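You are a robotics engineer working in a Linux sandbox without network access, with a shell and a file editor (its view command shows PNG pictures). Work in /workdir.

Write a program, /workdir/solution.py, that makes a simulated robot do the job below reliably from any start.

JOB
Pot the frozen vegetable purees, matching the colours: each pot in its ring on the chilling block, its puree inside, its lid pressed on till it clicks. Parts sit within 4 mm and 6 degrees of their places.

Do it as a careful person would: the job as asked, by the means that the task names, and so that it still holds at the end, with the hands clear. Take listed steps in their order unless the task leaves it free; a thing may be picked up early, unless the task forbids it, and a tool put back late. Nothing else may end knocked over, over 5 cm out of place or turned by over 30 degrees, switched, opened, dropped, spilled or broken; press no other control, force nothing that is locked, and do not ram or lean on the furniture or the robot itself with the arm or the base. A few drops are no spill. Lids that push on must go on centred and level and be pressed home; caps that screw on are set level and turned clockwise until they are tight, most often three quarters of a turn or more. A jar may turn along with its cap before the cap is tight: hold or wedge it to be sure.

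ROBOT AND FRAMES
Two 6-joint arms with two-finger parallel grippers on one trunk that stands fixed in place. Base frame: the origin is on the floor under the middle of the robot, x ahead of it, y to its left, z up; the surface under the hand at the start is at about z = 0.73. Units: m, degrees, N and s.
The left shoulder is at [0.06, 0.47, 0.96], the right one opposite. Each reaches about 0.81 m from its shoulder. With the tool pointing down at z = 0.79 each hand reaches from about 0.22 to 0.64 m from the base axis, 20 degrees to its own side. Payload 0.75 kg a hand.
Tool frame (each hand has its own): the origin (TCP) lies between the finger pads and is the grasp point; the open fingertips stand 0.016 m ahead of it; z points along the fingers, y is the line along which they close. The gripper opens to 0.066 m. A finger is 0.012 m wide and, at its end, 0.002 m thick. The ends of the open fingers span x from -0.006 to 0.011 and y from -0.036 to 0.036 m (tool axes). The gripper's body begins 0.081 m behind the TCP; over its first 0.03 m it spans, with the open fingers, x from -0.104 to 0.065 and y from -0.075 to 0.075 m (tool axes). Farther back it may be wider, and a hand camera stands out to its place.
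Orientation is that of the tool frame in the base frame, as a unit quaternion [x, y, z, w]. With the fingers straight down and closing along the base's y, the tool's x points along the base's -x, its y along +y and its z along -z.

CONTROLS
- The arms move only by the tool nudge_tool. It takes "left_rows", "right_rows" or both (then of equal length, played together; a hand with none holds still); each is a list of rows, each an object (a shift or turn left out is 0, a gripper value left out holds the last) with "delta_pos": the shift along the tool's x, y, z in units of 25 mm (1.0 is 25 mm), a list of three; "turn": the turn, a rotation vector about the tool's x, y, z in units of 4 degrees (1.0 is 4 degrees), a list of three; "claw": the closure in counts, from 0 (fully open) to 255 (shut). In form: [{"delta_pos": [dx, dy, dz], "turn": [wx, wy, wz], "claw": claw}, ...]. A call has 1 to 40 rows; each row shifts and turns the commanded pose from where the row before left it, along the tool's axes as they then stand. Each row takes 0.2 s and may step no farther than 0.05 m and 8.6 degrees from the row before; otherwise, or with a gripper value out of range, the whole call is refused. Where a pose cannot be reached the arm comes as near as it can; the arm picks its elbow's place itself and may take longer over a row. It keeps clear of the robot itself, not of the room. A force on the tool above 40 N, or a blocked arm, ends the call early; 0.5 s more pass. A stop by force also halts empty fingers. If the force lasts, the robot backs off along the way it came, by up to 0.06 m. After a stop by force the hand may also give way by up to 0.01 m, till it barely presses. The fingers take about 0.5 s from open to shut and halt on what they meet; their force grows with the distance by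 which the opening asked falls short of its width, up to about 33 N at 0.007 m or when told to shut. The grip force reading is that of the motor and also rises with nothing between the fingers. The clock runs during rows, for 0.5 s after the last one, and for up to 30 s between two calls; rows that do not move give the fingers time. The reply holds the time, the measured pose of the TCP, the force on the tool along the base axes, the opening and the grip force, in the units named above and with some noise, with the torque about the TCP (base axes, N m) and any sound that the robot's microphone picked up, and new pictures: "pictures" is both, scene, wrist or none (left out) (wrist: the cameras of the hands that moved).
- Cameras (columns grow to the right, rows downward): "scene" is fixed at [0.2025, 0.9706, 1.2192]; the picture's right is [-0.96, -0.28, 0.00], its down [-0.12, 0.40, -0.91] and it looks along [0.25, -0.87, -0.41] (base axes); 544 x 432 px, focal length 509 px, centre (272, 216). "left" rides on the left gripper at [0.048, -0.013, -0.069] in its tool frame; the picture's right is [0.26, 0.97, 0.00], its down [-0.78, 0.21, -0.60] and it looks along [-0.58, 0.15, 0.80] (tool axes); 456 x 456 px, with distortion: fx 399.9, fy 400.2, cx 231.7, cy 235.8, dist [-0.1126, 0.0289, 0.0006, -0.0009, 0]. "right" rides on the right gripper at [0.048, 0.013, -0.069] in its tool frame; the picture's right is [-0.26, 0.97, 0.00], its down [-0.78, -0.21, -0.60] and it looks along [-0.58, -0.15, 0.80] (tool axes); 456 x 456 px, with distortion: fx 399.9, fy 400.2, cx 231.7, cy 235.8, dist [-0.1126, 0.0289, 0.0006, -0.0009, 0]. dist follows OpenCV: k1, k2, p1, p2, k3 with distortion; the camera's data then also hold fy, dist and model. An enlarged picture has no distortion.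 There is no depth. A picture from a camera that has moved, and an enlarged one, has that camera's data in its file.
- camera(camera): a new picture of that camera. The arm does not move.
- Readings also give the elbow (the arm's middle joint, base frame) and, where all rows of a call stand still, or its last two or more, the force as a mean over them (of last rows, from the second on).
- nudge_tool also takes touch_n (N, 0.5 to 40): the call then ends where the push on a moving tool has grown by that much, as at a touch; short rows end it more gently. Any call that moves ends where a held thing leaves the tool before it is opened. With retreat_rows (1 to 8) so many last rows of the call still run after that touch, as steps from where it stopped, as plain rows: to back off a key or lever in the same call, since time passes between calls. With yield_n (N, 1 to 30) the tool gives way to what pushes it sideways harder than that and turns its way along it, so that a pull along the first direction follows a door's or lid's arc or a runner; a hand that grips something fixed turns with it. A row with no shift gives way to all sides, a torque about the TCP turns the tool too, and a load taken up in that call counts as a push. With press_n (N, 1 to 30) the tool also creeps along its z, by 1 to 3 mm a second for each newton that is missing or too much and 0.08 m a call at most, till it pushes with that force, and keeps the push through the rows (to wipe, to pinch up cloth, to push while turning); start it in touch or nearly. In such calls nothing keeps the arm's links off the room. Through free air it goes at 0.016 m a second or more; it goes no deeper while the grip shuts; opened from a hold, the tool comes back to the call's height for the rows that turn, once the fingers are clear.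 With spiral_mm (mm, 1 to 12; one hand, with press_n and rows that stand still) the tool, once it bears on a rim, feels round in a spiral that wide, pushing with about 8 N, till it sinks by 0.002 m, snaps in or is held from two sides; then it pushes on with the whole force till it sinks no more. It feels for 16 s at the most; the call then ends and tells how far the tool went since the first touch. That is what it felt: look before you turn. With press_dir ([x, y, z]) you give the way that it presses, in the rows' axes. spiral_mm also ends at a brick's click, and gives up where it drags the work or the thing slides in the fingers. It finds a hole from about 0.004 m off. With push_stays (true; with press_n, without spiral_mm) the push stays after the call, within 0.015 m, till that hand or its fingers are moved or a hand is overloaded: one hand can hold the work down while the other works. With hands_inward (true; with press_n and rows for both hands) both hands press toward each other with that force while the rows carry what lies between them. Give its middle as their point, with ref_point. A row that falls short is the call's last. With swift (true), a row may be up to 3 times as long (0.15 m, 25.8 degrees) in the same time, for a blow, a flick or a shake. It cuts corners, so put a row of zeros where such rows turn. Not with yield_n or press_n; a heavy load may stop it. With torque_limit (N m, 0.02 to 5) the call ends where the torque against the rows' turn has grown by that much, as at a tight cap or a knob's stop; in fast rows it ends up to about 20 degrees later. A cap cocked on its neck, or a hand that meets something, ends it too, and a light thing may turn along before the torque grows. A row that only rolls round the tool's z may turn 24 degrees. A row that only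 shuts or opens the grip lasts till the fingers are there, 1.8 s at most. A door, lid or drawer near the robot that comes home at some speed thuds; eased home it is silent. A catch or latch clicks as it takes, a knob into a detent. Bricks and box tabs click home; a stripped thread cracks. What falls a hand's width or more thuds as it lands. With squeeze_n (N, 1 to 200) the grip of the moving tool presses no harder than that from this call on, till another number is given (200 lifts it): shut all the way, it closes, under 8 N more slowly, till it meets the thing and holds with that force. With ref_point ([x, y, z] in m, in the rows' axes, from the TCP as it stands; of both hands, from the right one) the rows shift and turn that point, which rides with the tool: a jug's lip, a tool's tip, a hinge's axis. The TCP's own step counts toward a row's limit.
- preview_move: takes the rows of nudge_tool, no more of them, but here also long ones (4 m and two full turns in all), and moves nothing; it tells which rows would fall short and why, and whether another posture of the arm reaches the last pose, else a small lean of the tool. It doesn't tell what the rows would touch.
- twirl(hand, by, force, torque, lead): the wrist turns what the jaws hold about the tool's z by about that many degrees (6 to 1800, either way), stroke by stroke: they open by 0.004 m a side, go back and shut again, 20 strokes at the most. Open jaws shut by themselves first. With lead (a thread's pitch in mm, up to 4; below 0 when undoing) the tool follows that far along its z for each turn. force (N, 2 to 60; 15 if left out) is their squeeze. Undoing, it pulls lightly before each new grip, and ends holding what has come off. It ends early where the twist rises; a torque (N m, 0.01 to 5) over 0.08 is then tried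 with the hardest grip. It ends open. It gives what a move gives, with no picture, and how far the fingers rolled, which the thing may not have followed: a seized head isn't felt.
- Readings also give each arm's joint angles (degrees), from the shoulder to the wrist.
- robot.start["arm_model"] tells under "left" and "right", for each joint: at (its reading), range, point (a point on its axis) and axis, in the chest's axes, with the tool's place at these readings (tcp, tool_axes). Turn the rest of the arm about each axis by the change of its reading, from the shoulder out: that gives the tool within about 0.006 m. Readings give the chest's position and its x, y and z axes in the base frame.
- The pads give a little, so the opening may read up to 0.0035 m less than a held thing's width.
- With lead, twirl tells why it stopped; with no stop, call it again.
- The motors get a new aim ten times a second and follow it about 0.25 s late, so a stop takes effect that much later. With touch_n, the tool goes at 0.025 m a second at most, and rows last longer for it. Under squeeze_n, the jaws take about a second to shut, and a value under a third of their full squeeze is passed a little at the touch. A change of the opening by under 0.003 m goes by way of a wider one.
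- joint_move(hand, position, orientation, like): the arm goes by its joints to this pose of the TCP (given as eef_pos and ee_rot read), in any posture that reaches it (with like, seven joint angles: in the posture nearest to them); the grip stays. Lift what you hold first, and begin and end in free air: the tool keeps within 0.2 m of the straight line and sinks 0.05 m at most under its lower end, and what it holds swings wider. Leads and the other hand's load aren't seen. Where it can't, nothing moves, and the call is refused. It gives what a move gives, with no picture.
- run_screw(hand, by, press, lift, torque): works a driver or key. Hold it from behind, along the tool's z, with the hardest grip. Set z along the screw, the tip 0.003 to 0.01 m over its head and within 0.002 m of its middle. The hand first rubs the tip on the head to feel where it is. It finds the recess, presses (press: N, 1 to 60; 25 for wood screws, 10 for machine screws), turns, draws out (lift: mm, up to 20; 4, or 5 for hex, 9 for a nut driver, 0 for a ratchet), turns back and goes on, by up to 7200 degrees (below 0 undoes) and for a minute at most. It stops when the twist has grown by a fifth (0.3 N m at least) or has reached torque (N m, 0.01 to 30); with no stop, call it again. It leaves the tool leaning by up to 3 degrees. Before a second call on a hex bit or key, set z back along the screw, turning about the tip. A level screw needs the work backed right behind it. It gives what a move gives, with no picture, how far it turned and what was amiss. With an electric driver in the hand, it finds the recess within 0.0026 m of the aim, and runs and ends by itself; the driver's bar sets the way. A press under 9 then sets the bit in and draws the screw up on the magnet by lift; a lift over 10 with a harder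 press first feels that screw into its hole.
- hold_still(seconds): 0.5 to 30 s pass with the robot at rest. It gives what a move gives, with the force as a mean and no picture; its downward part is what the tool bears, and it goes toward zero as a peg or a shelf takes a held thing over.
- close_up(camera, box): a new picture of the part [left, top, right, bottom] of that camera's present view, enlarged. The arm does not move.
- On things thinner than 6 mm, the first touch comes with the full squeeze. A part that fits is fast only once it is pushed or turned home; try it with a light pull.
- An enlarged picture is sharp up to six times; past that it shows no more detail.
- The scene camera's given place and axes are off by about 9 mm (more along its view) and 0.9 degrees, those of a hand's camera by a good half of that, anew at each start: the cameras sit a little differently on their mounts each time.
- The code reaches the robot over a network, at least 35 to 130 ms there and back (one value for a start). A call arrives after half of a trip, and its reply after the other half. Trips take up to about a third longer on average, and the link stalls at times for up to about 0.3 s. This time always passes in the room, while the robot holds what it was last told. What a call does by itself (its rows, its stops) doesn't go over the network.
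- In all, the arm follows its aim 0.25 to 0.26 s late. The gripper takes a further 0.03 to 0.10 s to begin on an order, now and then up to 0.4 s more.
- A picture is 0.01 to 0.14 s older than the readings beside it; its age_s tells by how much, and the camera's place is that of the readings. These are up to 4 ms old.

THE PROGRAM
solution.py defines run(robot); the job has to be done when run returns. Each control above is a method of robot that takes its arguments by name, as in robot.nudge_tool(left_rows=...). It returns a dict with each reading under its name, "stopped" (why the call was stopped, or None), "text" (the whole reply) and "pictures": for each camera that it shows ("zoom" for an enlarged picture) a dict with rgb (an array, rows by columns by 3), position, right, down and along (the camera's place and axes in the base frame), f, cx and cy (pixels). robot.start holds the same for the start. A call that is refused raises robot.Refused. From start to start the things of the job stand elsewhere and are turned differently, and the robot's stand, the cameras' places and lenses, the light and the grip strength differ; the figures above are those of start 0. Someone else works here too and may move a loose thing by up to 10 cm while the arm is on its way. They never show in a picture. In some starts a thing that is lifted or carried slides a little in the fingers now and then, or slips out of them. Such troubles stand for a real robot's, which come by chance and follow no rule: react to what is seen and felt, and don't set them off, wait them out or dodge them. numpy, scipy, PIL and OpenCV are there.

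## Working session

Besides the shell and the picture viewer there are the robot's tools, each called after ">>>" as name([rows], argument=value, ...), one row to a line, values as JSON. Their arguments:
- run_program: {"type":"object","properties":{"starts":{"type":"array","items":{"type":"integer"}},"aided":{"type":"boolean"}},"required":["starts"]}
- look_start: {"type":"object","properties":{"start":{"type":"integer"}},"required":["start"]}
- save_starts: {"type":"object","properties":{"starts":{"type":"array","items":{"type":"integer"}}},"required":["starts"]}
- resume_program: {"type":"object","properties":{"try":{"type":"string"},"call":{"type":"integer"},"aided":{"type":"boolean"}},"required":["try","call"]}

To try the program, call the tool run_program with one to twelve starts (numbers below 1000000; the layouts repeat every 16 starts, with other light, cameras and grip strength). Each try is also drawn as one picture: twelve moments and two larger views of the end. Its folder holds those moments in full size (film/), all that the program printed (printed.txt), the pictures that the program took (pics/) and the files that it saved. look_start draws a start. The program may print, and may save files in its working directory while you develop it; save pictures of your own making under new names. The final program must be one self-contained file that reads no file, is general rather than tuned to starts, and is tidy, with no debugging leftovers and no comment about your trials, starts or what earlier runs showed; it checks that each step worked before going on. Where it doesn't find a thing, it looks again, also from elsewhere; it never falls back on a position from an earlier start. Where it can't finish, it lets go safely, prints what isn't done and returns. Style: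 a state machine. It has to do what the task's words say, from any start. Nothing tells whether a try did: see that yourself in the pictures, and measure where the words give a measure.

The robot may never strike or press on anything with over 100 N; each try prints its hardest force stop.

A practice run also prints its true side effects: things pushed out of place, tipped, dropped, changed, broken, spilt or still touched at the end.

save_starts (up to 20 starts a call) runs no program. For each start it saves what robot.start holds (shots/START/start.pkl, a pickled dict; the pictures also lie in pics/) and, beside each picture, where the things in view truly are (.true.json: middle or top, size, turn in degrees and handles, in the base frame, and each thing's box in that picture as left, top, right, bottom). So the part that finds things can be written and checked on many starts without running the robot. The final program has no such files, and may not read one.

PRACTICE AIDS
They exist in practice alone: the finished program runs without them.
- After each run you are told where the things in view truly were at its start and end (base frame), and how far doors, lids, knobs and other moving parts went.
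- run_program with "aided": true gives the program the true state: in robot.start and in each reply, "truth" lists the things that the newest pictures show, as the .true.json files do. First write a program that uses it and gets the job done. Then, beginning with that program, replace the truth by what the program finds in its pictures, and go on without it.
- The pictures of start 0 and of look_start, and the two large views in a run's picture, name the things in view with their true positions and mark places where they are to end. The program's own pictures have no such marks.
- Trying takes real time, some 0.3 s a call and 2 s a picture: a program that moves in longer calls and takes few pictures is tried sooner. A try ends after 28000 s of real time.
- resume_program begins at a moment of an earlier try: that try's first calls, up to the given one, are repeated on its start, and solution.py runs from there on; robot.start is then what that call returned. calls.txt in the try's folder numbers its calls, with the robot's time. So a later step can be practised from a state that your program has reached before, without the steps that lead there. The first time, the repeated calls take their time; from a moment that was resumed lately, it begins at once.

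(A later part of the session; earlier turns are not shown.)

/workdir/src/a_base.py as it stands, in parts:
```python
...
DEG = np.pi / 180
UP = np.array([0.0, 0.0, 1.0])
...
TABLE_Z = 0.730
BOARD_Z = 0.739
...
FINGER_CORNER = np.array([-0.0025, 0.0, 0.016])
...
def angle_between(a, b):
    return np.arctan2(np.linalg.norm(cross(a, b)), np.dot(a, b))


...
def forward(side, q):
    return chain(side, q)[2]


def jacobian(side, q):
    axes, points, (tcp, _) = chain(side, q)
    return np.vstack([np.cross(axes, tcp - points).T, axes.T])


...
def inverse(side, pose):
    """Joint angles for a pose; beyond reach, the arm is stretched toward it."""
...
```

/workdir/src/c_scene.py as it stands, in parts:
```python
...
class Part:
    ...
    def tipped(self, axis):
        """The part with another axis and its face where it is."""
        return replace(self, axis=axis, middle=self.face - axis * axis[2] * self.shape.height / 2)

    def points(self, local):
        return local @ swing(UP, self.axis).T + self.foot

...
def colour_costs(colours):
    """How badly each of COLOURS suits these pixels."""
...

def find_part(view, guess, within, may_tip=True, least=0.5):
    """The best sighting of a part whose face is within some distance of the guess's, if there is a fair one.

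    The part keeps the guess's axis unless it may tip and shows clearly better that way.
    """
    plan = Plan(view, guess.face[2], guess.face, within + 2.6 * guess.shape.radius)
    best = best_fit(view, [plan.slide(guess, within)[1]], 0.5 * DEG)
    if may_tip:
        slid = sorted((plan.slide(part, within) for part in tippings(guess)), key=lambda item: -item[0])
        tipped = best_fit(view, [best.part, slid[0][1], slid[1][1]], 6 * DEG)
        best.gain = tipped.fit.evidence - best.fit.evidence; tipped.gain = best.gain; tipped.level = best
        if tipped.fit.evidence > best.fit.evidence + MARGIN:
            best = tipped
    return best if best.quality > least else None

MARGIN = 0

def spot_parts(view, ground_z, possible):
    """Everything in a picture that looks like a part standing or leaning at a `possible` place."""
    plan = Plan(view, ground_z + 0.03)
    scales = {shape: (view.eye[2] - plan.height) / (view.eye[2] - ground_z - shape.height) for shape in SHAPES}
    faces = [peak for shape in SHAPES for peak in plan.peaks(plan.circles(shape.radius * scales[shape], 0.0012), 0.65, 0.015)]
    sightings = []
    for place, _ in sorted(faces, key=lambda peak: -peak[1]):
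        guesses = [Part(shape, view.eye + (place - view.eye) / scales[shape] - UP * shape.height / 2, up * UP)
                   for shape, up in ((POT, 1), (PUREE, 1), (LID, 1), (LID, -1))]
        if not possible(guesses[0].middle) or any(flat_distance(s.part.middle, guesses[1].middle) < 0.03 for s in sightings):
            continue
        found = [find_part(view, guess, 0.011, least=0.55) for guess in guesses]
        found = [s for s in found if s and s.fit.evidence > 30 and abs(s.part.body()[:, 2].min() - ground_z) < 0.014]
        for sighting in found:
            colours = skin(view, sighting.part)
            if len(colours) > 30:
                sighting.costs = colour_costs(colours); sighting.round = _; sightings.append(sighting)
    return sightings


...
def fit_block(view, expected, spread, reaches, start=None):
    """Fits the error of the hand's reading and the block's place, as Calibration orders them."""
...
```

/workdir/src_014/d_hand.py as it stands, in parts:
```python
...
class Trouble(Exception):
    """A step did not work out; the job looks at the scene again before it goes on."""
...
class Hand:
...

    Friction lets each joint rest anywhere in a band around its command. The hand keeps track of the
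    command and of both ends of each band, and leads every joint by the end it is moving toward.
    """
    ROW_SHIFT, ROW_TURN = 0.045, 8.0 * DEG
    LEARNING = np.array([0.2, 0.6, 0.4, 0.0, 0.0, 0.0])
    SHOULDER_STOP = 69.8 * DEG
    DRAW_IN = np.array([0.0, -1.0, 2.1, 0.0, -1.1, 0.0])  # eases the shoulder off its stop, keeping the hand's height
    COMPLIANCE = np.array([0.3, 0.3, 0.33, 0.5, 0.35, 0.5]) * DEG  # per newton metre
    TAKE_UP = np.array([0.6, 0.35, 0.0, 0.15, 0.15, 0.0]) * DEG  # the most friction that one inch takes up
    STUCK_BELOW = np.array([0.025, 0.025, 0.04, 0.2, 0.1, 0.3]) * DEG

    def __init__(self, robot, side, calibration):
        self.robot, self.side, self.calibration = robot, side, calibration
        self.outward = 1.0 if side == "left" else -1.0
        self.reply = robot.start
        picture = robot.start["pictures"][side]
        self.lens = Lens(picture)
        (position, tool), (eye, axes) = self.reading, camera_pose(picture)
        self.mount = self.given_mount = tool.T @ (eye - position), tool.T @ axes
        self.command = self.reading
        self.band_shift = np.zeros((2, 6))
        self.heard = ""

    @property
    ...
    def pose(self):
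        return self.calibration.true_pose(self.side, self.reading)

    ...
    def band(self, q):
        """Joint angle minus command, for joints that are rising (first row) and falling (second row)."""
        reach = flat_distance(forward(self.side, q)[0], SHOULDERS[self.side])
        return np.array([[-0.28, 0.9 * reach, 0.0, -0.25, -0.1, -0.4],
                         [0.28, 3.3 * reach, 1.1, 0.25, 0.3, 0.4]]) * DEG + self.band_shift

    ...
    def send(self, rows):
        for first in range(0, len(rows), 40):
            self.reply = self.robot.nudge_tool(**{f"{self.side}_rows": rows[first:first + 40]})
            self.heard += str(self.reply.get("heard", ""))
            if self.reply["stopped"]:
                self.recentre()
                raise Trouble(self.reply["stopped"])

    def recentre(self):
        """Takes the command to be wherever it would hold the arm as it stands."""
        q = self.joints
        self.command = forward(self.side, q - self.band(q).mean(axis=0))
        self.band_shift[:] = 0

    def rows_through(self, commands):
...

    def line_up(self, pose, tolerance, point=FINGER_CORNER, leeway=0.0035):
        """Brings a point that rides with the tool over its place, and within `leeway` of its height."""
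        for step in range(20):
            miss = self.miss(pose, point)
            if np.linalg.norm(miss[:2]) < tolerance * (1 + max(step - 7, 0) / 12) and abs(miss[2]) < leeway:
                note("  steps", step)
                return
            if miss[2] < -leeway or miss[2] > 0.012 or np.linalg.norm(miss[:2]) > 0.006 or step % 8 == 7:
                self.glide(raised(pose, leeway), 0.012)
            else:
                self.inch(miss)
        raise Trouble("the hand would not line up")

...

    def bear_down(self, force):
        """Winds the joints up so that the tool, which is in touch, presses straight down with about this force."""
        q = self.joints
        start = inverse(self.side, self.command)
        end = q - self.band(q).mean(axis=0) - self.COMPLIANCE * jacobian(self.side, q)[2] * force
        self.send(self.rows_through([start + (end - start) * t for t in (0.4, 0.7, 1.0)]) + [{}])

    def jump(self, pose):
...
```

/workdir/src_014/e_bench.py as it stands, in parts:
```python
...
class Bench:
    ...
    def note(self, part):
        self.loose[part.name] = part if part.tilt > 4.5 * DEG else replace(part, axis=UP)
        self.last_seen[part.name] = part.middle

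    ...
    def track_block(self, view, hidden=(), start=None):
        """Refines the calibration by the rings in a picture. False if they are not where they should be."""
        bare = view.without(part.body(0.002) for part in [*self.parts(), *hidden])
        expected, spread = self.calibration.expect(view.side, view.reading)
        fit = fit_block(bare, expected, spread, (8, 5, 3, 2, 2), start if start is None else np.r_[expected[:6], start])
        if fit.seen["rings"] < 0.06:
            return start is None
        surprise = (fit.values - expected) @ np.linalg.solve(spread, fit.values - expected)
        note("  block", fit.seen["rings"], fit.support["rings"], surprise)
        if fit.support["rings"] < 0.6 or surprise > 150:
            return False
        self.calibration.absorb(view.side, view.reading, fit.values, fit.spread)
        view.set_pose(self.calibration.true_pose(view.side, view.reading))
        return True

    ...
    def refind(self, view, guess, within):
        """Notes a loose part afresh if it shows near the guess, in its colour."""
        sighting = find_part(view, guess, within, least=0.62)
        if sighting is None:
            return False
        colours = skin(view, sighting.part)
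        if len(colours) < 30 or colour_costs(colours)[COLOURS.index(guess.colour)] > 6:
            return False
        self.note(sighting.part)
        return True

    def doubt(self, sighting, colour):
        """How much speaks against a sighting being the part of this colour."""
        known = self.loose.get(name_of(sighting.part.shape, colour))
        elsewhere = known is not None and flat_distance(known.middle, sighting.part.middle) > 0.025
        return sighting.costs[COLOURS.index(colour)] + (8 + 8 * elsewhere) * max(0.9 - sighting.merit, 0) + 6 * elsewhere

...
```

```bash
cd /workdir; cat dev/bench.py dev/b_far.py dev/r_far.py dev/b_held.py dev/mkset.py dev/replay.py dev/logs.py dev/dump.py dev/show.py; ls -la views | head -30
```

```text
import sys,pickle,numpy as np
sys.path.insert(0,'/workdir/dev');sys.path.insert(0,'/workdir')
from lib import *
from replay import VEG,tname
np.set_printoptions(precision=1,suppress=True,linewidth=200)
NAME={tname(f'{c} {k}'):f'{c} {k}' for c in COLOURS for k in('pot','lid','puree')}
LENS={}
def views(run): return pickle.load(open(f'/workdir/views/{run}.pkl','rb'))
def mk(d):
    p=d['pic'];key=(p['f'],p['cx'])
    if key not in LENS: LENS[key]=Lens(p)
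    return View(p['rgb'],LENS[key],d['mount'],d['side'],d['reading'],d['pose'],d['opening'])
"""classification benchmark: b_far.py part nparts ; keeps every sighting"""
from bench import *
import time
def possible(d):
    def f(p):
        x,y,yaw=d['block'];return box_distance((p-[x,y,0])@about_z(yaw),0.,BLOCK_HALF)>0 and card_distance(np.r_[p[:2],TABLE_Z])>-.01
    return f
if __name__=='__main__':
    k,n=int(sys.argv[1]),int(sys.argv[2]);F=pickle.load(open('../views/far.pkl','rb'))
    F=[d for j,d in enumerate(F) if 'approach' in d['why'] or j%4==0][k::n];rows=[];t0=time.time()
    for d in F:
        v=mk(d);ok=possible(d);S=spot_parts(v,.7345,ok)
        T={nm:dict(t) for nm,t in d['all'].items() if nm in NAME.values() and ok(np.array(t['centre'])) and t['centre'][2]<.77}
        for nm,t in T.items():
            sh={s.name:s for s in SHAPES}[nm.split()[1]];t['vis']=v.shows(v.pixels(np.array(t['centre'])+circle(sh.radius,sh.height/2))).mean()
        rows.append(dict(run=d['run'],i=d['i'],work=d['name'],now=d['now'],T=T,S=S))
    pickle.dump(rows,open(f'/tmp/far{k}.pkl','wb'));print(len(F),'views %.0f s'%(time.time()-t0))
from bench import *
R=sum((pickle.load(open(f'/tmp/far{k}.pkl','rb')) for k in (0,1)),[]);V=len(sys.argv)>1
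def f(s): return '%s%s e%.0f q%.2f t%.0f g%.0f r%.2f'%(s.part.shape.name,'^' if s.part.axis[2]<0 else '',s.fit.evidence,s.quality,s.part.tilt/DEG,getattr(s,'gain',0),getattr(s,'round',0))
rows=[];X=[]
for d in R:
    S=sorted(d['S'],key=lambda s:-s.fit.evidence);d['G']=G=[]
    for s in S:
        if all(flat_distance(s.part.middle,g.part.middle)>.035 for g in G): G.append(s)
    used=[]
    for nm,t in d['T'].items():
        g=[g for g in G if flat_distance(g.part.middle,t['centre'])<.025];used+=g
        if t['vis']>.9 and nm in d['now'] or g: rows.append((d,nm,t,g and g[0],[s for s in S if flat_distance(s.part.middle,t['centre'])<.025]))
    X+=[(d,g) for g in G if not any(g is u for u in used)]
if __name__=='__main__':
  for sh in('pot','puree','lid'):
    A=[r for r in rows if r[1].endswith(sh)]
    good=lambda r:r[3] and r[3].part.shape.name==sh and (r[3].part.axis[2]<0)==(r[2]['tilt']>90)
    right=[r for r in A if good(r)];bad=[r for r in A if not good(r)];full=[r for r in right if r[2]['vis']>.9]
    te=np.array([abs(r[3].part.tilt/DEG-r[2]['tilt']) for r in full])
    print(sh,'right',len(right),'wrong',sum(bool(r[3]) for r in bad),'missed',sum(not r[3] for r in bad),'tilt err>4.5: %d, >8: %d'%((te>4.5).sum(),(te>8).sum()),'evid',np.quantile([r[3].fit.evidence for r in full],[0,.05,.5]),'q',np.quantile([r[3].quality*100 for r in full],[0,.05,.5]),'colour wrong',sum(COLOURS[r[3].costs.argmin()]!=r[1].split()[0] for r in right))
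    print('   gain level',np.quantile([r[3].gain for r in full if r[2]['tilt']%180==0],[.5,.8,.9,.95,1]),'tilted',np.sort([r[3].gain for r in full if r[2]['tilt']%180]))
    if V:
        for d,nm,t,g,al in bad: print('   ',d['run'][-1],d['i'],nm,'W' if d['work']==nm else '','vis %.2f'%t['vis'],'tilt',t['tilt'],[f(s) for s in al[:3]])
        for (d,nm,t,g,al),e in zip(full,te):
            if e>6 and (g.gain>8 or t['tilt']%180): print('   T',d['run'][-1],d['i'],nm,'W' if d['work']==nm else '','tilt',t['tilt'],f(g))
  X=[(d,g) for d,g in X if not(g.part.shape.name=='lid' and COLOURS[g.costs.argmin()] in('purple','white','yellow') and g.fit.evidence>40)]
  print('unexplained',len(X),np.sort([g.fit.evidence for d,g in X])[::-1][:30])
  if V:
    for d,g in sorted(X,key=lambda x:-x[1].fit.evidence)[:12]: print('   ',d['run'][-1],d['i'],np.round(g.part.middle*1000),f(g),COLOURS[g.costs.argmin()])
from bench import *
import time
SH={s.name:s for s in SHAPES};kind=sys.argv[1]
H=[d for d in pickle.load(open('../views/held.pkl','rb')) if d['name'].endswith(kind) and d['name'] in d['now'] and d['all'][d['name']]['tilt']<90 and d['held']]
t0=time.time();last=None;E=[]
for d in H[::int(sys.argv[2])]:
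    v=mk(d);t=d['all'][d['name']];g=Part(SH[kind],*d['held']).moved(v.pose);s=find_part(v,g,.012,least=0.)
    lv=getattr(s,'level',s);e=(s.part.middle-t['centre'])*1000;R=v.pose[1]
    E.append((t['tilt'],g.tilt/DEG,s.part.tilt/DEG))
    if abs(s.part.tilt/DEG-t['tilt'])>3 or abs(g.tilt/DEG-t['tilt'])>3 or s.quality<.65:
        print(d['run'][-1],d['i'],d['name'],'lean %.0f'%(angle_between(d['held'][1],-UP)/DEG),'true %d prior %.1f fit %.1f'%E[-1],'gain %.0f e %.0f q %.2f'%(s.gain,s.fit.evidence,s.quality),'shift',(s.part.middle-lv.part.middle)@R*1000,'axis',(s.part.axis-g.axis)@R/DEG)
E=np.array(E);print(kind,len(E),'rms prior %.1f fit %.1f'%(np.std(E[:,1]-E[:,0]),np.std(E[:,2]-E[:,0])),'%.2f s each'%((time.time()-t0)/len(E)))
from bench import *
from collections import Counter
out=[]
for run in('014_start0','014_start4','014_start7','014_start8'):
    M=views(run);A={};keys=list(M)
    for n,i in enumerate(keys):
        d=M[i]
        for t in d['truth']: A[NAME.get(t['name'],t['name'])]=t
        now={NAME.get(t['name'],t['name']) for t in d['truth']}
        d['all']=dict(A);d['now']=now;d['run']=run;d['i']=i
    first={}
    for i in keys:
        for k,t in M[i]['all'].items(): first.setdefault(k,t)
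    for i in keys:
        for k,t in first.items(): M[i]['all'].setdefault(k,t)
    print(run,Counter(d['why'] for d in M.values()),len(first))
    for d in M.values():
        d['pic']={k:v for k,v in d['pic'].items()};out.append(d)
pickle.dump([d for d in out if d['why'].startswith(('observe/approach','observe/search')) or d['name']=='survey'][::1],open('../views/far.pkl','wb'))
pickle.dump([d for d in out if 'check_hold' in d['why']],open('../views/held.pkl','wb'))
pickle.dump([d for d in out if d['why'].startswith('grasp')],open('../views/hover.pkl','wb'))
pickle.dump([d for d in out if 'look_at_seat' in d['why']],open('../views/seat.pkl','wb'))
"""replays a try's replies into the Job of the current (or a given) source"""
import pickle,sys,importlib.util,builtins,numpy as np
sys.path.insert(0,'/workdir/dev');sys.path.insert(0,'/workdir')
np.set_printoptions(precision=2,suppress=True,linewidth=200)
from logs import load_log
class End(BaseException): pass
class Replay:
    class Refused(Exception): pass
    def __init__(s,log,stop=None): s.log=log;s.start=log[0][2];s.i=0;s.stop=stop
    def __getattr__(s,name):
        def g(**k):
            if s.i+1>=len(s.log) or s.i==s.stop: raise End('end at %d'%s.i)
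            m,kk,r=s.log[s.i+1]
            if m!=name: raise End('call %d is %s, not %s'%(s.i+1,m,name))
            s.i+=1
            if isinstance(r,str): raise s.Refused(r)
            return r
        return g
    def truth(s,back=0): return {t['name']:t for t in s.log[s.i-back][2].get('truth',[])}
def load(path):
    spec=importlib.util.spec_from_file_location('sol',path);m=importlib.util.module_from_spec(spec);sys.modules['sol']=m;spec.loader.exec_module(m);return m
def replay(run,hook=None,src=None,stop=None):
    log=load_log(f'/workdir/runs/{run}/log.pkl');m=load(src or f'/workdir/runs/{run}/solution.py')
    r=Replay(log,stop);job=m.Job(r);m.note=(lambda *a:hook(m,job,r,*a)) if hook else (lambda *a:None)
    try: job.run()
    except End as e: print(e)
    return m,job,r
VEG={'red':'tomato','green':'pea','orange':'carrot','purple':'beetroot','white':'potato','yellow':'pumpkin'}
def tname(name):
    c,k=name.split();return {'pot':f'{c} freezer pot','lid':f'{c} pot lid','puree':f'frozen {VEG[c]} puree'}[k]
import pickle
def load_log(path):
    out=[]
    with open(path,'rb') as f:
        while True:
            try: e=pickle.load(f)
            except (EOFError,pickle.UnpicklingError): return out
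            if isinstance(e,list): return e
            out.append(e)
"""dump.py RUN : calibrated views with truth -> /workdir/views/RUN.pkl"""
from replay import *
import os
run=sys.argv[1]
log=load_log(f'/workdir/runs/{run}/log.pkl');m=load(f'/workdir/runs/{run}/solution.py');m.print=m.note=lambda *a,**k:None
r=Replay(log);job=m.Job(r);meta={};pend=[]
picture=m.Hand.picture
def pic(h):
    flush();p=picture(h);pend.append((r.i,h,p,h.opening,job.name,job.held and (job.held.middle,job.held.axis),sys._getframe(2).f_code.co_name+'/'+sys._getframe(3).f_code.co_name));return p
def flush(force=False):
    if job.shape is None and not force: return
    for i,h,p,op,name,held,why in pend:
        eye,axes=m.camera_pose(p);tool=axes@h.given_mount[1].T;reading=eye-tool@h.given_mount[0],tool
        meta[i]=dict(side=h.side,mount=h.mount,reading=reading,pose=job.calibration.true_pose(h.side,reading),opening=op,name=name,held=held,why=why,
                     block=job.calibration.block.copy(),rings=dict(job.bench.rings),truth=log[i][2].get('truth',[]),pic=p)
    pend.clear()
m.Hand.picture=pic
try: job.run()
except End as e: print(e)
flush(True);os.makedirs('/workdir/views',exist_ok=True)
pickle.dump(meta,open(f'/workdir/views/{run}.pkl','wb'));print(run,len(meta))
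"""show.py set run:i:name ... -> v/a.png with the fits of every shape near that thing"""
from bench import *
from b_far import possible
from m import mosaic
def draw(v,part,fit=None,c=None,S=3,H=75):
    c=v.pixels(part.middle) if c is None else c;x,y=int(c[0])-H,int(c[1])-H
    im=cv2.warpAffine(np.clip(v.rgb*1.15,0,255).astype(np.uint8),np.array([[S,0,-x*S],[0,S,-y*S]],float),(2*H*S,2*H*S),flags=cv2.INTER_CUBIC)
    if part is not None:
        R=swing(UP,part.axis)
        for nm,(p,_) in shape_curves(part.shape,R.T@(v.eye-part.foot)).items():
            for u in (v.pixels(part.points(p))-[x,y])*S: cv2.circle(im,(int(u[0]),int(u[1])),1,{'outline':(0,255,255),'mark':(255,0,255)}.get(nm,(0,255,0)),-1)
    return im
def label(im,s):
    cv2.putText(im,s,(4,16),0,.5,(0,0,0),3);cv2.putText(im,s,(4,16),0,.5,(255,255,255),1);return im
if __name__=='__main__':
    F={(d['run'][-1],d['i']):d for d in pickle.load(open(f'../views/{sys.argv[1]}.pkl','rb'))};ims=[]
    for a in sys.argv[2:]:
        r,i,nm=a.split(':');d=F[r,int(i)];v=mk(d);t=d['all'][nm.replace('_',' ')];c=np.array(t['centre'])
        S=[s for s in spot_parts(v,.7345,lambda p:flat_distance(p,c)<.03)]
        for s in sorted(S,key=lambda s:-s.merit)[:2]: ims.append(label(draw(v,s.part,c=v.pixels(c)),'%s t%d: %s m%.2f t%.0f'%(a,t['tilt'],s.part.shape.name,s.merit,s.part.tilt/DEG)))
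    mosaic(ims,'../v/a.png',4,.85)
total 1337072
drwxr-xr-x  2 agent agent      4096 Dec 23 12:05 .
drwxr-xr-x 13 agent agent      4096 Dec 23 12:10 ..
-rw-r--r--  1 agent agent 215159341 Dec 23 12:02 014_start0.pkl
-rw-r--r--  1 agent agent 136747585 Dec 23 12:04 014_start4.pkl
-rw-r--r--  1 agent agent 213275435 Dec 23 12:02 014_start7.pkl
-rw-r--r--  1 agent agent 119182825 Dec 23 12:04 014_start8.pkl
-rw-r--r--  1 agent agent 269866481 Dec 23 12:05 far.pkl
-rw-r--r--  1 agent agent 240401741 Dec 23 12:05 held.pkl
-rw-r--r--  1 agent agent  83473082 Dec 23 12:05 hover.pkl
-rw-r--r--  1 agent agent  91004630 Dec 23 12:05 seat.pkl
```

```bash
cd /workdir; python3 dev/r_far.py 2>&1 | cut -c1-200 | head -70
```

```text
pot right 72 wrong 2 missed 0 tilt err>4.5: 0, >8: 0 evid [52.7 65.9 99.7] q [61.3 72.7 90.2] colour wrong 0
   gain level [0.5 1.7 2.3 2.8 3.6] tilted [ 23.3  24.7  31.   42.2  46.6  47.8  49.7  51.1  55.4  59.2  61.   62.2  65.2  76.3  76.4  80.4  88.6  90.1 109.3]
puree right 84 wrong 6 missed 6 tilt err>4.5: 14, >8: 7 evid [32.  37.2 46.7] q [65.5 73.2 88.2] colour wrong 0
   gain level [ 6.2 11.9 15.8 21.6 34.2] tilted []
lid right 63 wrong 1 missed 1 tilt err>4.5: 22, >8: 8 evid [39.3 49.1 60.9] q [64.8 65.2 77. ] colour wrong 0
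   gain level [ 4.7  9.6 15.4 35.7 53.3] tilted [0.8 5.9 6.  7.8 8.4]
unexplained 9 [51.1 38.4 38.2 37.5 36.7 36.4 34.8 31.2 30.2]
```

```bash
cd /workdir; df -h . | tail -1; du -sh runs views; cd dev; python3 r_far.py v 2>&1 | cut -c1-170 | head -70; for k in lid puree pot; do python3 b_held.py $k 3 | cut -c1-150 | tail -14; done
```

```text
/dev/vda        252G  4.4G   77G   6% /
1.6G	runs
1.3G	views
pot right 72 wrong 2 missed 0 tilt err>4.5: 0, >8: 0 evid [52.7 65.9 99.7] q [61.3 72.7 90.2] colour wrong 0
   gain level [0.5 1.7 2.3 2.8 3.6] tilted [ 23.3  24.7  31.   42.2  46.6  47.8  49.7  51.1  55.4  59.2  61.   62.2  65.2  76.3  76.4  80.4  88.6  90.1 109.3]
    4 656 green pot  vis 1.00 tilt 0 ['lid e32 q0.58 t8 g11 r0.96']
    7 135 red pot  vis 0.49 tilt 0 ['lid^ e41 q0.78 t161 g38 r0.66']
puree right 84 wrong 6 missed 6 tilt err>4.5: 14, >8: 7 evid [32.  37.2 46.7] q [65.5 73.2 88.2] colour wrong 0
   gain level [ 6.2 11.9 15.8 21.6 34.2] tilted []
    0 555 red puree  vis 1.00 tilt 0 ['pot e76 q0.80 t0 g1 r0.95', 'lid e38 q0.66 t5 g8 r0.95', 'puree e32 q0.78 t8 g28 r0.95']
    4 18 purple puree  vis 1.00 tilt 0 []
    4 436 green puree  vis 1.00 tilt 0 ['pot e61 q0.70 t1 g-0 r0.92', 'puree e32 q0.76 t5 g5 r0.92']
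    4 656 green puree  vis 1.00 tilt 0 ['lid e32 q0.58 t8 g11 r0.96']
    8 4 yellow puree  vis 1.00 tilt 0 []
    0 12 purple puree  vis 1.00 tilt 0 []
    0 324 purple puree  vis 1.00 tilt 0 []
    0 568 red puree  vis 1.00 tilt 0 ['pot e63 q0.70 t0 g1 r0.96']
    4 366 green puree W vis 1.00 tilt 0 ['pot e93 q0.77 t0 g-1 r0.93', 'lid^ e85 q0.71 t175 g8 r0.93', 'lid e52 q0.63 t4 g7 r0.93']
    4 462 green puree  vis 1.00 tilt 0 ['pot e67 q0.73 t0 g1 r0.94', 'puree e30 q0.69 t12 g22 r0.94']
    8 30 red puree  vis 1.00 tilt 0 []
    8 82 orange puree  vis 1.00 tilt 0 []
   T 0 4 yellow puree  tilt 0 puree e43 q0.91 t13 g21 r0.96
   T 0 37 white puree  tilt 0 puree e46 q0.86 t7 g9 r0.92
   T 8 22 yellow puree  tilt 0 puree e40 q0.82 t14 g10 r0.91
   T 8 55 green puree  tilt 0 puree e40 q0.97 t11 g19 r0.93
   T 8 73 red puree  tilt 0 puree e43 q0.99 t11 g13 r0.94
   T 0 367 orange puree  tilt 0 puree e41 q0.71 t9 g34 r0.90
   T 7 49 red puree  tilt 0 puree e32 q0.66 t14 g24 r0.90
   T 7 84 red puree  tilt 0 puree e36 q0.66 t16 g30 r0.91
lid right 63 wrong 1 missed 1 tilt err>4.5: 22, >8: 8 evid [39.3 49.1 60.9] q [64.8 65.2 77. ] colour wrong 0
   gain level [ 4.7  9.6 15.4 35.7 53.3] tilted [0.8 5.9 6.  7.8 8.4]
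    8 90 green lid  vis 1.00 tilt 0 []
    4 27 red lid  vis 0.46 tilt 0 ['lid^ e39 q0.61 t176 g5 r0.69']
   T 0 68 green lid  tilt 11 lid e55 q0.78 t5 g8 r0.94
   T 0 1039 orange lid W tilt 180 lid^ e84 q0.77 t173 g8 r0.96
   T 0 1094 orange lid W tilt 180 lid^ e93 q0.85 t173 g14 r0.96
   T 0 384 orange lid  tilt 10 lid e39 q0.65 t1 g1 r0.66
   T 7 31 yellow lid  tilt 0 lid e79 q0.90 t16 g12 r0.99
   T 8 30 green lid  tilt 0 lid e51 q0.66 t6 g53 r0.93
unexplained 9 [51.1 38.4 38.2 37.5 36.7 36.4 34.8 31.2 30.2]
    8 82 [ 370. -399.  765.] pot e51 q0.73 t9 g11 r0.96 white
    8 543 [ 605. -495.  736.] lid e38 q0.82 t2 g7 r0.72 yellow
    4 416 [ 536. -355.  748.] lid e38 q0.81 t2 g6 r0.85 purple
    4 27 [ 437. -364.  745.] lid^ e37 q0.71 t177 g2 r0.73 white
    8 82 [ 610. -494.  731.] lid e37 q0.66 t2 g2 r0.90 yellow
    4 621 [ 659. -373.  744.] lid e36 q0.71 t5 g13 r0.66 yellow
    4 384 [ 534. -353.  746.] lid e35 q0.73 t3 g32 r0.76 purple
    7 499 [ 519. -228.  751.] lid e31 q0.72 t3 g2 r0.65 white
    8 30 [ 626. -223.  744.] lid^ e30 q0.72 t171 g11 r0.69 purple
0 627 green lid lean 38 true 11 prior 1.0 fit 11.7 gain 33 e 49 q 0.81 shift [-1.  -0.2  0.2] axis [-9.4 -1.1 -5.9]
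0 655 green lid lean 34 true 9 prior 5.8 fit 10.0 gain 19 e 56 q 0.89 shift [ 0.8  0.  -0.9] axis [3.  2.8 2.3]
0 753 orange lid lean 22 true 10 prior 0.1 fit 12.2 gain 19 e 58 q 0.87 shift [0.8 0.1 0.2] axis [10.3  3.4  5.5]
7 509 red lid lean 22 true 13 prior 0.2 fit 9.4 gain 46 e 68 q 0.86 shift [ 0.5 -0.1 -1.5] axis [8.1 0.9 4.1]
7 568 green lid lean 30 true 0 prior 0.6 fit 4.3 gain 4 e 50 q 0.82 shift [-0.  -0.2  0.2] axis [ 1.1 -3.8  0.8]
7 631 orange lid lean 22 true 7 prior 1.1 fit 7.5 gain 19 e 68 q 0.93 shift [ 0.2  0.2 -0. ] axis [7.1 2.4 3.6]
7 707 orange lid lean 34 true 44 prior 0.5 fit 13.4 gain 16 e 14 q 0.42 shift [ 1.  -0.2 -2. ] axis [ 9.7 -1.2  8.3]
7 717 orange lid lean 34 true 84 prior 0.2 fit 28.3 gain 16 e -3 q 0.35 shift [3.1 3.  0.1] axis [-26.5   0.9  -9.6]
7 729 orange lid lean 34 true 65 prior 19.1 fit 8.9 gain 4 e -8 q 0.29 shift [ 0.  -2.8  0.7] axis [-8.6  2.8 -4.8]
lid 22 rms prior 20.7 fit 17.3 0.07 s each
4 490 white puree lean 26 true 1 prior 0.5 fit 13.8 gain 3 e 27 q 0.94 shift [ 1.8 -2.2 -0.7] axis [-6.8 11.4 -1.5]
4 518 yellow puree lean 26 true 0 prior 0.6 fit 13.9 gain 2 e 25 q 0.88 shift [1.7 1.9 0.7] axis [-9.9 -9.2 -2.9]
7 312 red puree lean 42 true 4 prior 10.0 fit 9.7 gain 7 e 32 q 1.00 shift [ 0.2 -0.4  0.4] axis [-2.2  2.  -1.8]
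7 359 orange puree lean 26 true 0 prior 0.6 fit 14.6 gain 2 e 27 q 0.92 shift [ 1.7 -2.4 -0.3] axis [-7.1 13.2 -1.3]
7 379 orange puree lean 26 true 1 prior 0.5 fit 5.6 gain 3 e 28 q 0.98 shift [ 1.  -0.8  0.6] axis [-4.6  3.5 -1.9]
7 401 purple puree lean 30 true 1 prior 0.2 fit 10.5 gain 1 e 27 q 0.98 shift [-1.2  0.2 -2. ] axis [ 8.3 -1.3  5.8]
7 427 white puree lean 26 true 1 prior 0.6 fit 16.5 gain 2 e 28 q 0.96 shift [-1.8 -0.6 -2.5] axis [12.8  3.7  8.6]
7 455 yellow puree lean 26 true 0 prior 0.6 fit 6.8 gain 1 e 26 q 0.94 shift [-0.9 -0.6 -0.4] axis [4.6 3.5 2.7]
8 311 green puree lean 26 true 0 prior 0.4 fit 9.4 gain 2 e 29 q 1.00 shift [ 2.1 -0.7 -0.1] axis [-8.5  3.4 -3.2]
8 333 orange puree lean 26 true 0 prior 0.3 fit 4.4 gain 0 e 25 q 0.88 shift [ 1.   0.4 -0. ] axis [-4.  -1.6 -1.7]
8 359 purple puree lean 26 true 1 prior 0.3 fit 14.9 gain 1 e 27 q 0.92 shift [1.5 2.5 0.4] axis [ -7.8 -12.4  -1.7]
8 383 white puree lean 26 true 0 prior 0.3 fit 5.1 gain 4 e 27 q 0.96 shift [-0.7  0.4 -0.5] axis [ 4.  -1.7  2.2]
8 411 yellow puree lean 34 true 1 prior 0.4 fit 13.2 gain 0 e 26 q 0.92 shift [-1.3  1.2 -1.2] axis [ 8.  -7.   7.1]
puree 28 rms prior 1.2 fit 5.1 0.07 s each
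pot 32 rms prior 0.6 fit 0.4 0.12 s each
```

```bash
cd /workdir; python3 - <<'EOF'
import re
def sub(path, old, new, count=1):
    s=open(path).read()
    assert s.count(old)>=1, (path, old)
    open(path,'w').write(s.replace(old,new) if count==0 else s.replace(old,new,count))
c='src/c_scene.py'
sub(c,'''def find_part(view, guess, within, may_tip=True, least=0.5):
    """The best sighting of a part whose face is within some distance of the guess's, if there is a fair one.

    The part keeps the guess's axis unless it may tip and shows clearly better that way.
    """''','''def find_part(view, guess, within, margin=None, least=0.5):
    """The best sighting of a part whose face is within some distance of the guess's, if there is a fair one.

    The part keeps the guess's axis, unless a margin is given and another axis wins by that much evidence.
    """''')
sub(c,'''    if may_tip:
''','''    if margin is not None:
''')
sub(c,'''        best.gain = tipped.fit.evidence - best.fit.evidence; tipped.gain = best.gain; tipped.level = best
        if tipped.fit.evidence > best.fit.evidence + MARGIN:
            best = tipped
    return best if best.quality > least else None

MARGIN = 0
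''','''        if tipped.fit.evidence > best.fit.evidence + margin:
            best = tipped
    return best if best.quality > least else None

''')
sub(c,'find_part(view, guess, 0.011, least=0.55)','find_part(view, guess, 0.011, margin=3, least=0.55)')
sub(c,'''sighting.costs = colour_costs(colours); sighting.round = _; sightings.append(sighting)''','''sightings.append(replace(sighting, costs=colour_costs(colours)))''')
sub(c,'''    def points(self, local):''','''    def settled(self):
        """The part standing level, unless it leans as much as a board's edge would make it."""
        level = UP * np.sign(self.axis[2])
        least = 0.75 * np.arcsin((BOARD_Z - TABLE_Z) / (2 * self.shape.radius))
        return self.tipped(level) if angle_between(self.axis, level) < least else self

    def points(self, local):''')

d='src/d_hand.py'
sub(d,'''    COMPLIANCE = np.array([0.3, 0.3, 0.33, 0.5, 0.35, 0.5]) * DEG  # per newton metre
''','')
sub(d,'''        self.heard = ""
''','')
sub(d,'''            self.heard += str(self.reply.get("heard", ""))
            if self.reply["stopped"]:
                self.recentre()
                raise Trouble(self.reply["stopped"])

    def recentre(self):
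        """Takes the command to be wherever it would hold the arm as it stands."""
        q = self.joints
        self.command = forward(self.side, q - self.band(q).mean(axis=0))
        self.band_shift[:] = 0
''','''            if self.reply["stopped"]:
                self.command = self.reading
                raise Trouble(self.reply["stopped"])
''')
sub(d,'''    def bear_down(self, force):
        """Winds the joints up so that the tool, which is in touch, presses straight down with about this force."""
        q = self.joints
        start = inverse(self.side, self.command)
        end = q - self.band(q).mean(axis=0) - self.COMPLIANCE * jacobian(self.side, q)[2] * force
        self.send(self.rows_through([start + (end - start) * t for t in (0.4, 0.7, 1.0)]) + [{}])
''','''    def push_in(self, force):
        """Presses straight down, feeling round in a small spiral for the way in, and eases off. True at a click."""
        self.reply = self.robot.nudge_tool(**{f"{self.side}_rows": [{}, {}]}, press_n=force, spiral_mm=3.5,
                                           press_dir=(-UP @ self.pose[1]).tolist())
        note("  spiral", self.reply["stopped"], self.reply.get("heard"))
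        clicked, self.command = "snap" in str(self.reply.get("heard", "")), self.reading
        q = self.joints
        self.send(self.rows_through([q - self.band(q).mean(axis=0)]) + [{}])
        return clicked
''')
sub(d,'''    def line_up(self, pose, tolerance, point=FINGER_CORNER, leeway=0.0035):''','''    def line_up(self, pose, tolerance, point=FINGER_CORNER, leeway=0.0035):''')

e='src/e_bench.py'
sub(e,'self.loose[part.name] = part if part.tilt > 4.5 * DEG else replace(part, axis=UP)','self.loose[part.name] = part.settled()')
sub(e,'find_part(view, guess, within, least=0.62)','find_part(view, guess, within, margin=3, least=0.62)')
sub(e,'0.9 - sighting.merit','0.9 - sighting.quality')
sub(e,'''fit = fit_block(bare, expected, spread, (8, 5, 3, 2, 2), start if start is None else np.r_[expected[:6], start])''',
'''if start is None:
            fit = fit_block(bare, expected, spread, (8, 5, 3, 2, 2))
        else:
            fit = fit_block(bare, expected, spread, (12, 10, 8, 5, 3, 2, 2), np.r_[expected[:6], start])''')
EOF
cat dev/t_surv.py | head -40; grep -n "block" runs/014_start7/notes.txt | head -30
```

```text
from t_blk import *
for s in range(1,9):
    o=Off(f'/workdir/runs/008_start{s}/log.pkl');o.locate();b=Bench(o.cal);t=time.time()
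    ok=[k for k in list(range(8))[::-1]+list(range(8,16))[::-1] if b.find_block(o.view(k))]
    V=[o.view(k) for k in range(len(o.pics))];b.read_rings([V[k] for k in ok]);t1=time.time()
    seen=b.update(V);T=true_parts(o,s)
    print(s,ok,len(seen),'%.1f %.1f'%(t1-t,time.time()-t1),[(c[0],tuple(np.sign(r[:2]).astype(int).tolist())) for c,r in b.rings.items()])
    for p in T:
        g=b.loose.get(p.name)
        if g is None or flat_distance(g.middle,p.middle)>.015: print('    ',p.name,p.middle,p.t,g and ((g.middle-p.middle)*1000,round(g.tilt/DEG)))
    print('    missing',[name_of(sh,c) for sh in SHAPES for c in COLOURS if name_of(sh,c) not in seen])
1:[16]   block 0.84 0.98 2.29
2:[18]   block 0.92 0.99 1.79
3:[20]   block 0.77 0.94 0.61
4:[22]   block 0.66 0.96 2.87
5:[37]   block 0.79 0.92 8.56
6:[39]   block 0.93 0.31 5.53
7:[39] !!! survey, survey: the block is not where it was
8:[55]   block 0.94 0.98 2.53
9:[57]   block 0.92 0.99 1.62
10:[59]   block 0.77 0.92 1.13
11:[61]   block 0.67 0.96 8.53
12:[76]   block 0.94 0.94 9.06
13:[78]   block 0.94 0.30 6.88
14:[78] !!! survey, survey: the block is not where it was
15:[94]   block 0.99 0.97 2.58
16:[96]   block 0.93 0.97 1.81
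17:[98]   block 0.76 0.93 0.73
18:[100]   block 0.65 0.96 2.95
19:[115]   block 1.00 0.97 10.31
20:[117]   block 0.94 0.29 8.71
21:[117] !!! survey, survey: the block is not where it was
22:[133]   block 0.68 1.00 2.88
23:[133]   block 0.92 0.98 2.28
24:[135]   block 0.92 0.98 2.82
25:[137]   block 0.76 0.93 1.05
26:[139]   block 0.64 0.95 2.79
27:[154]   block 0.60 0.94 7.20
28:[154]   block 0.95 0.97 4.53
29:[156]   block 0.94 0.95 5.46
30:[158]   block 0.83 0.95 1.98
```

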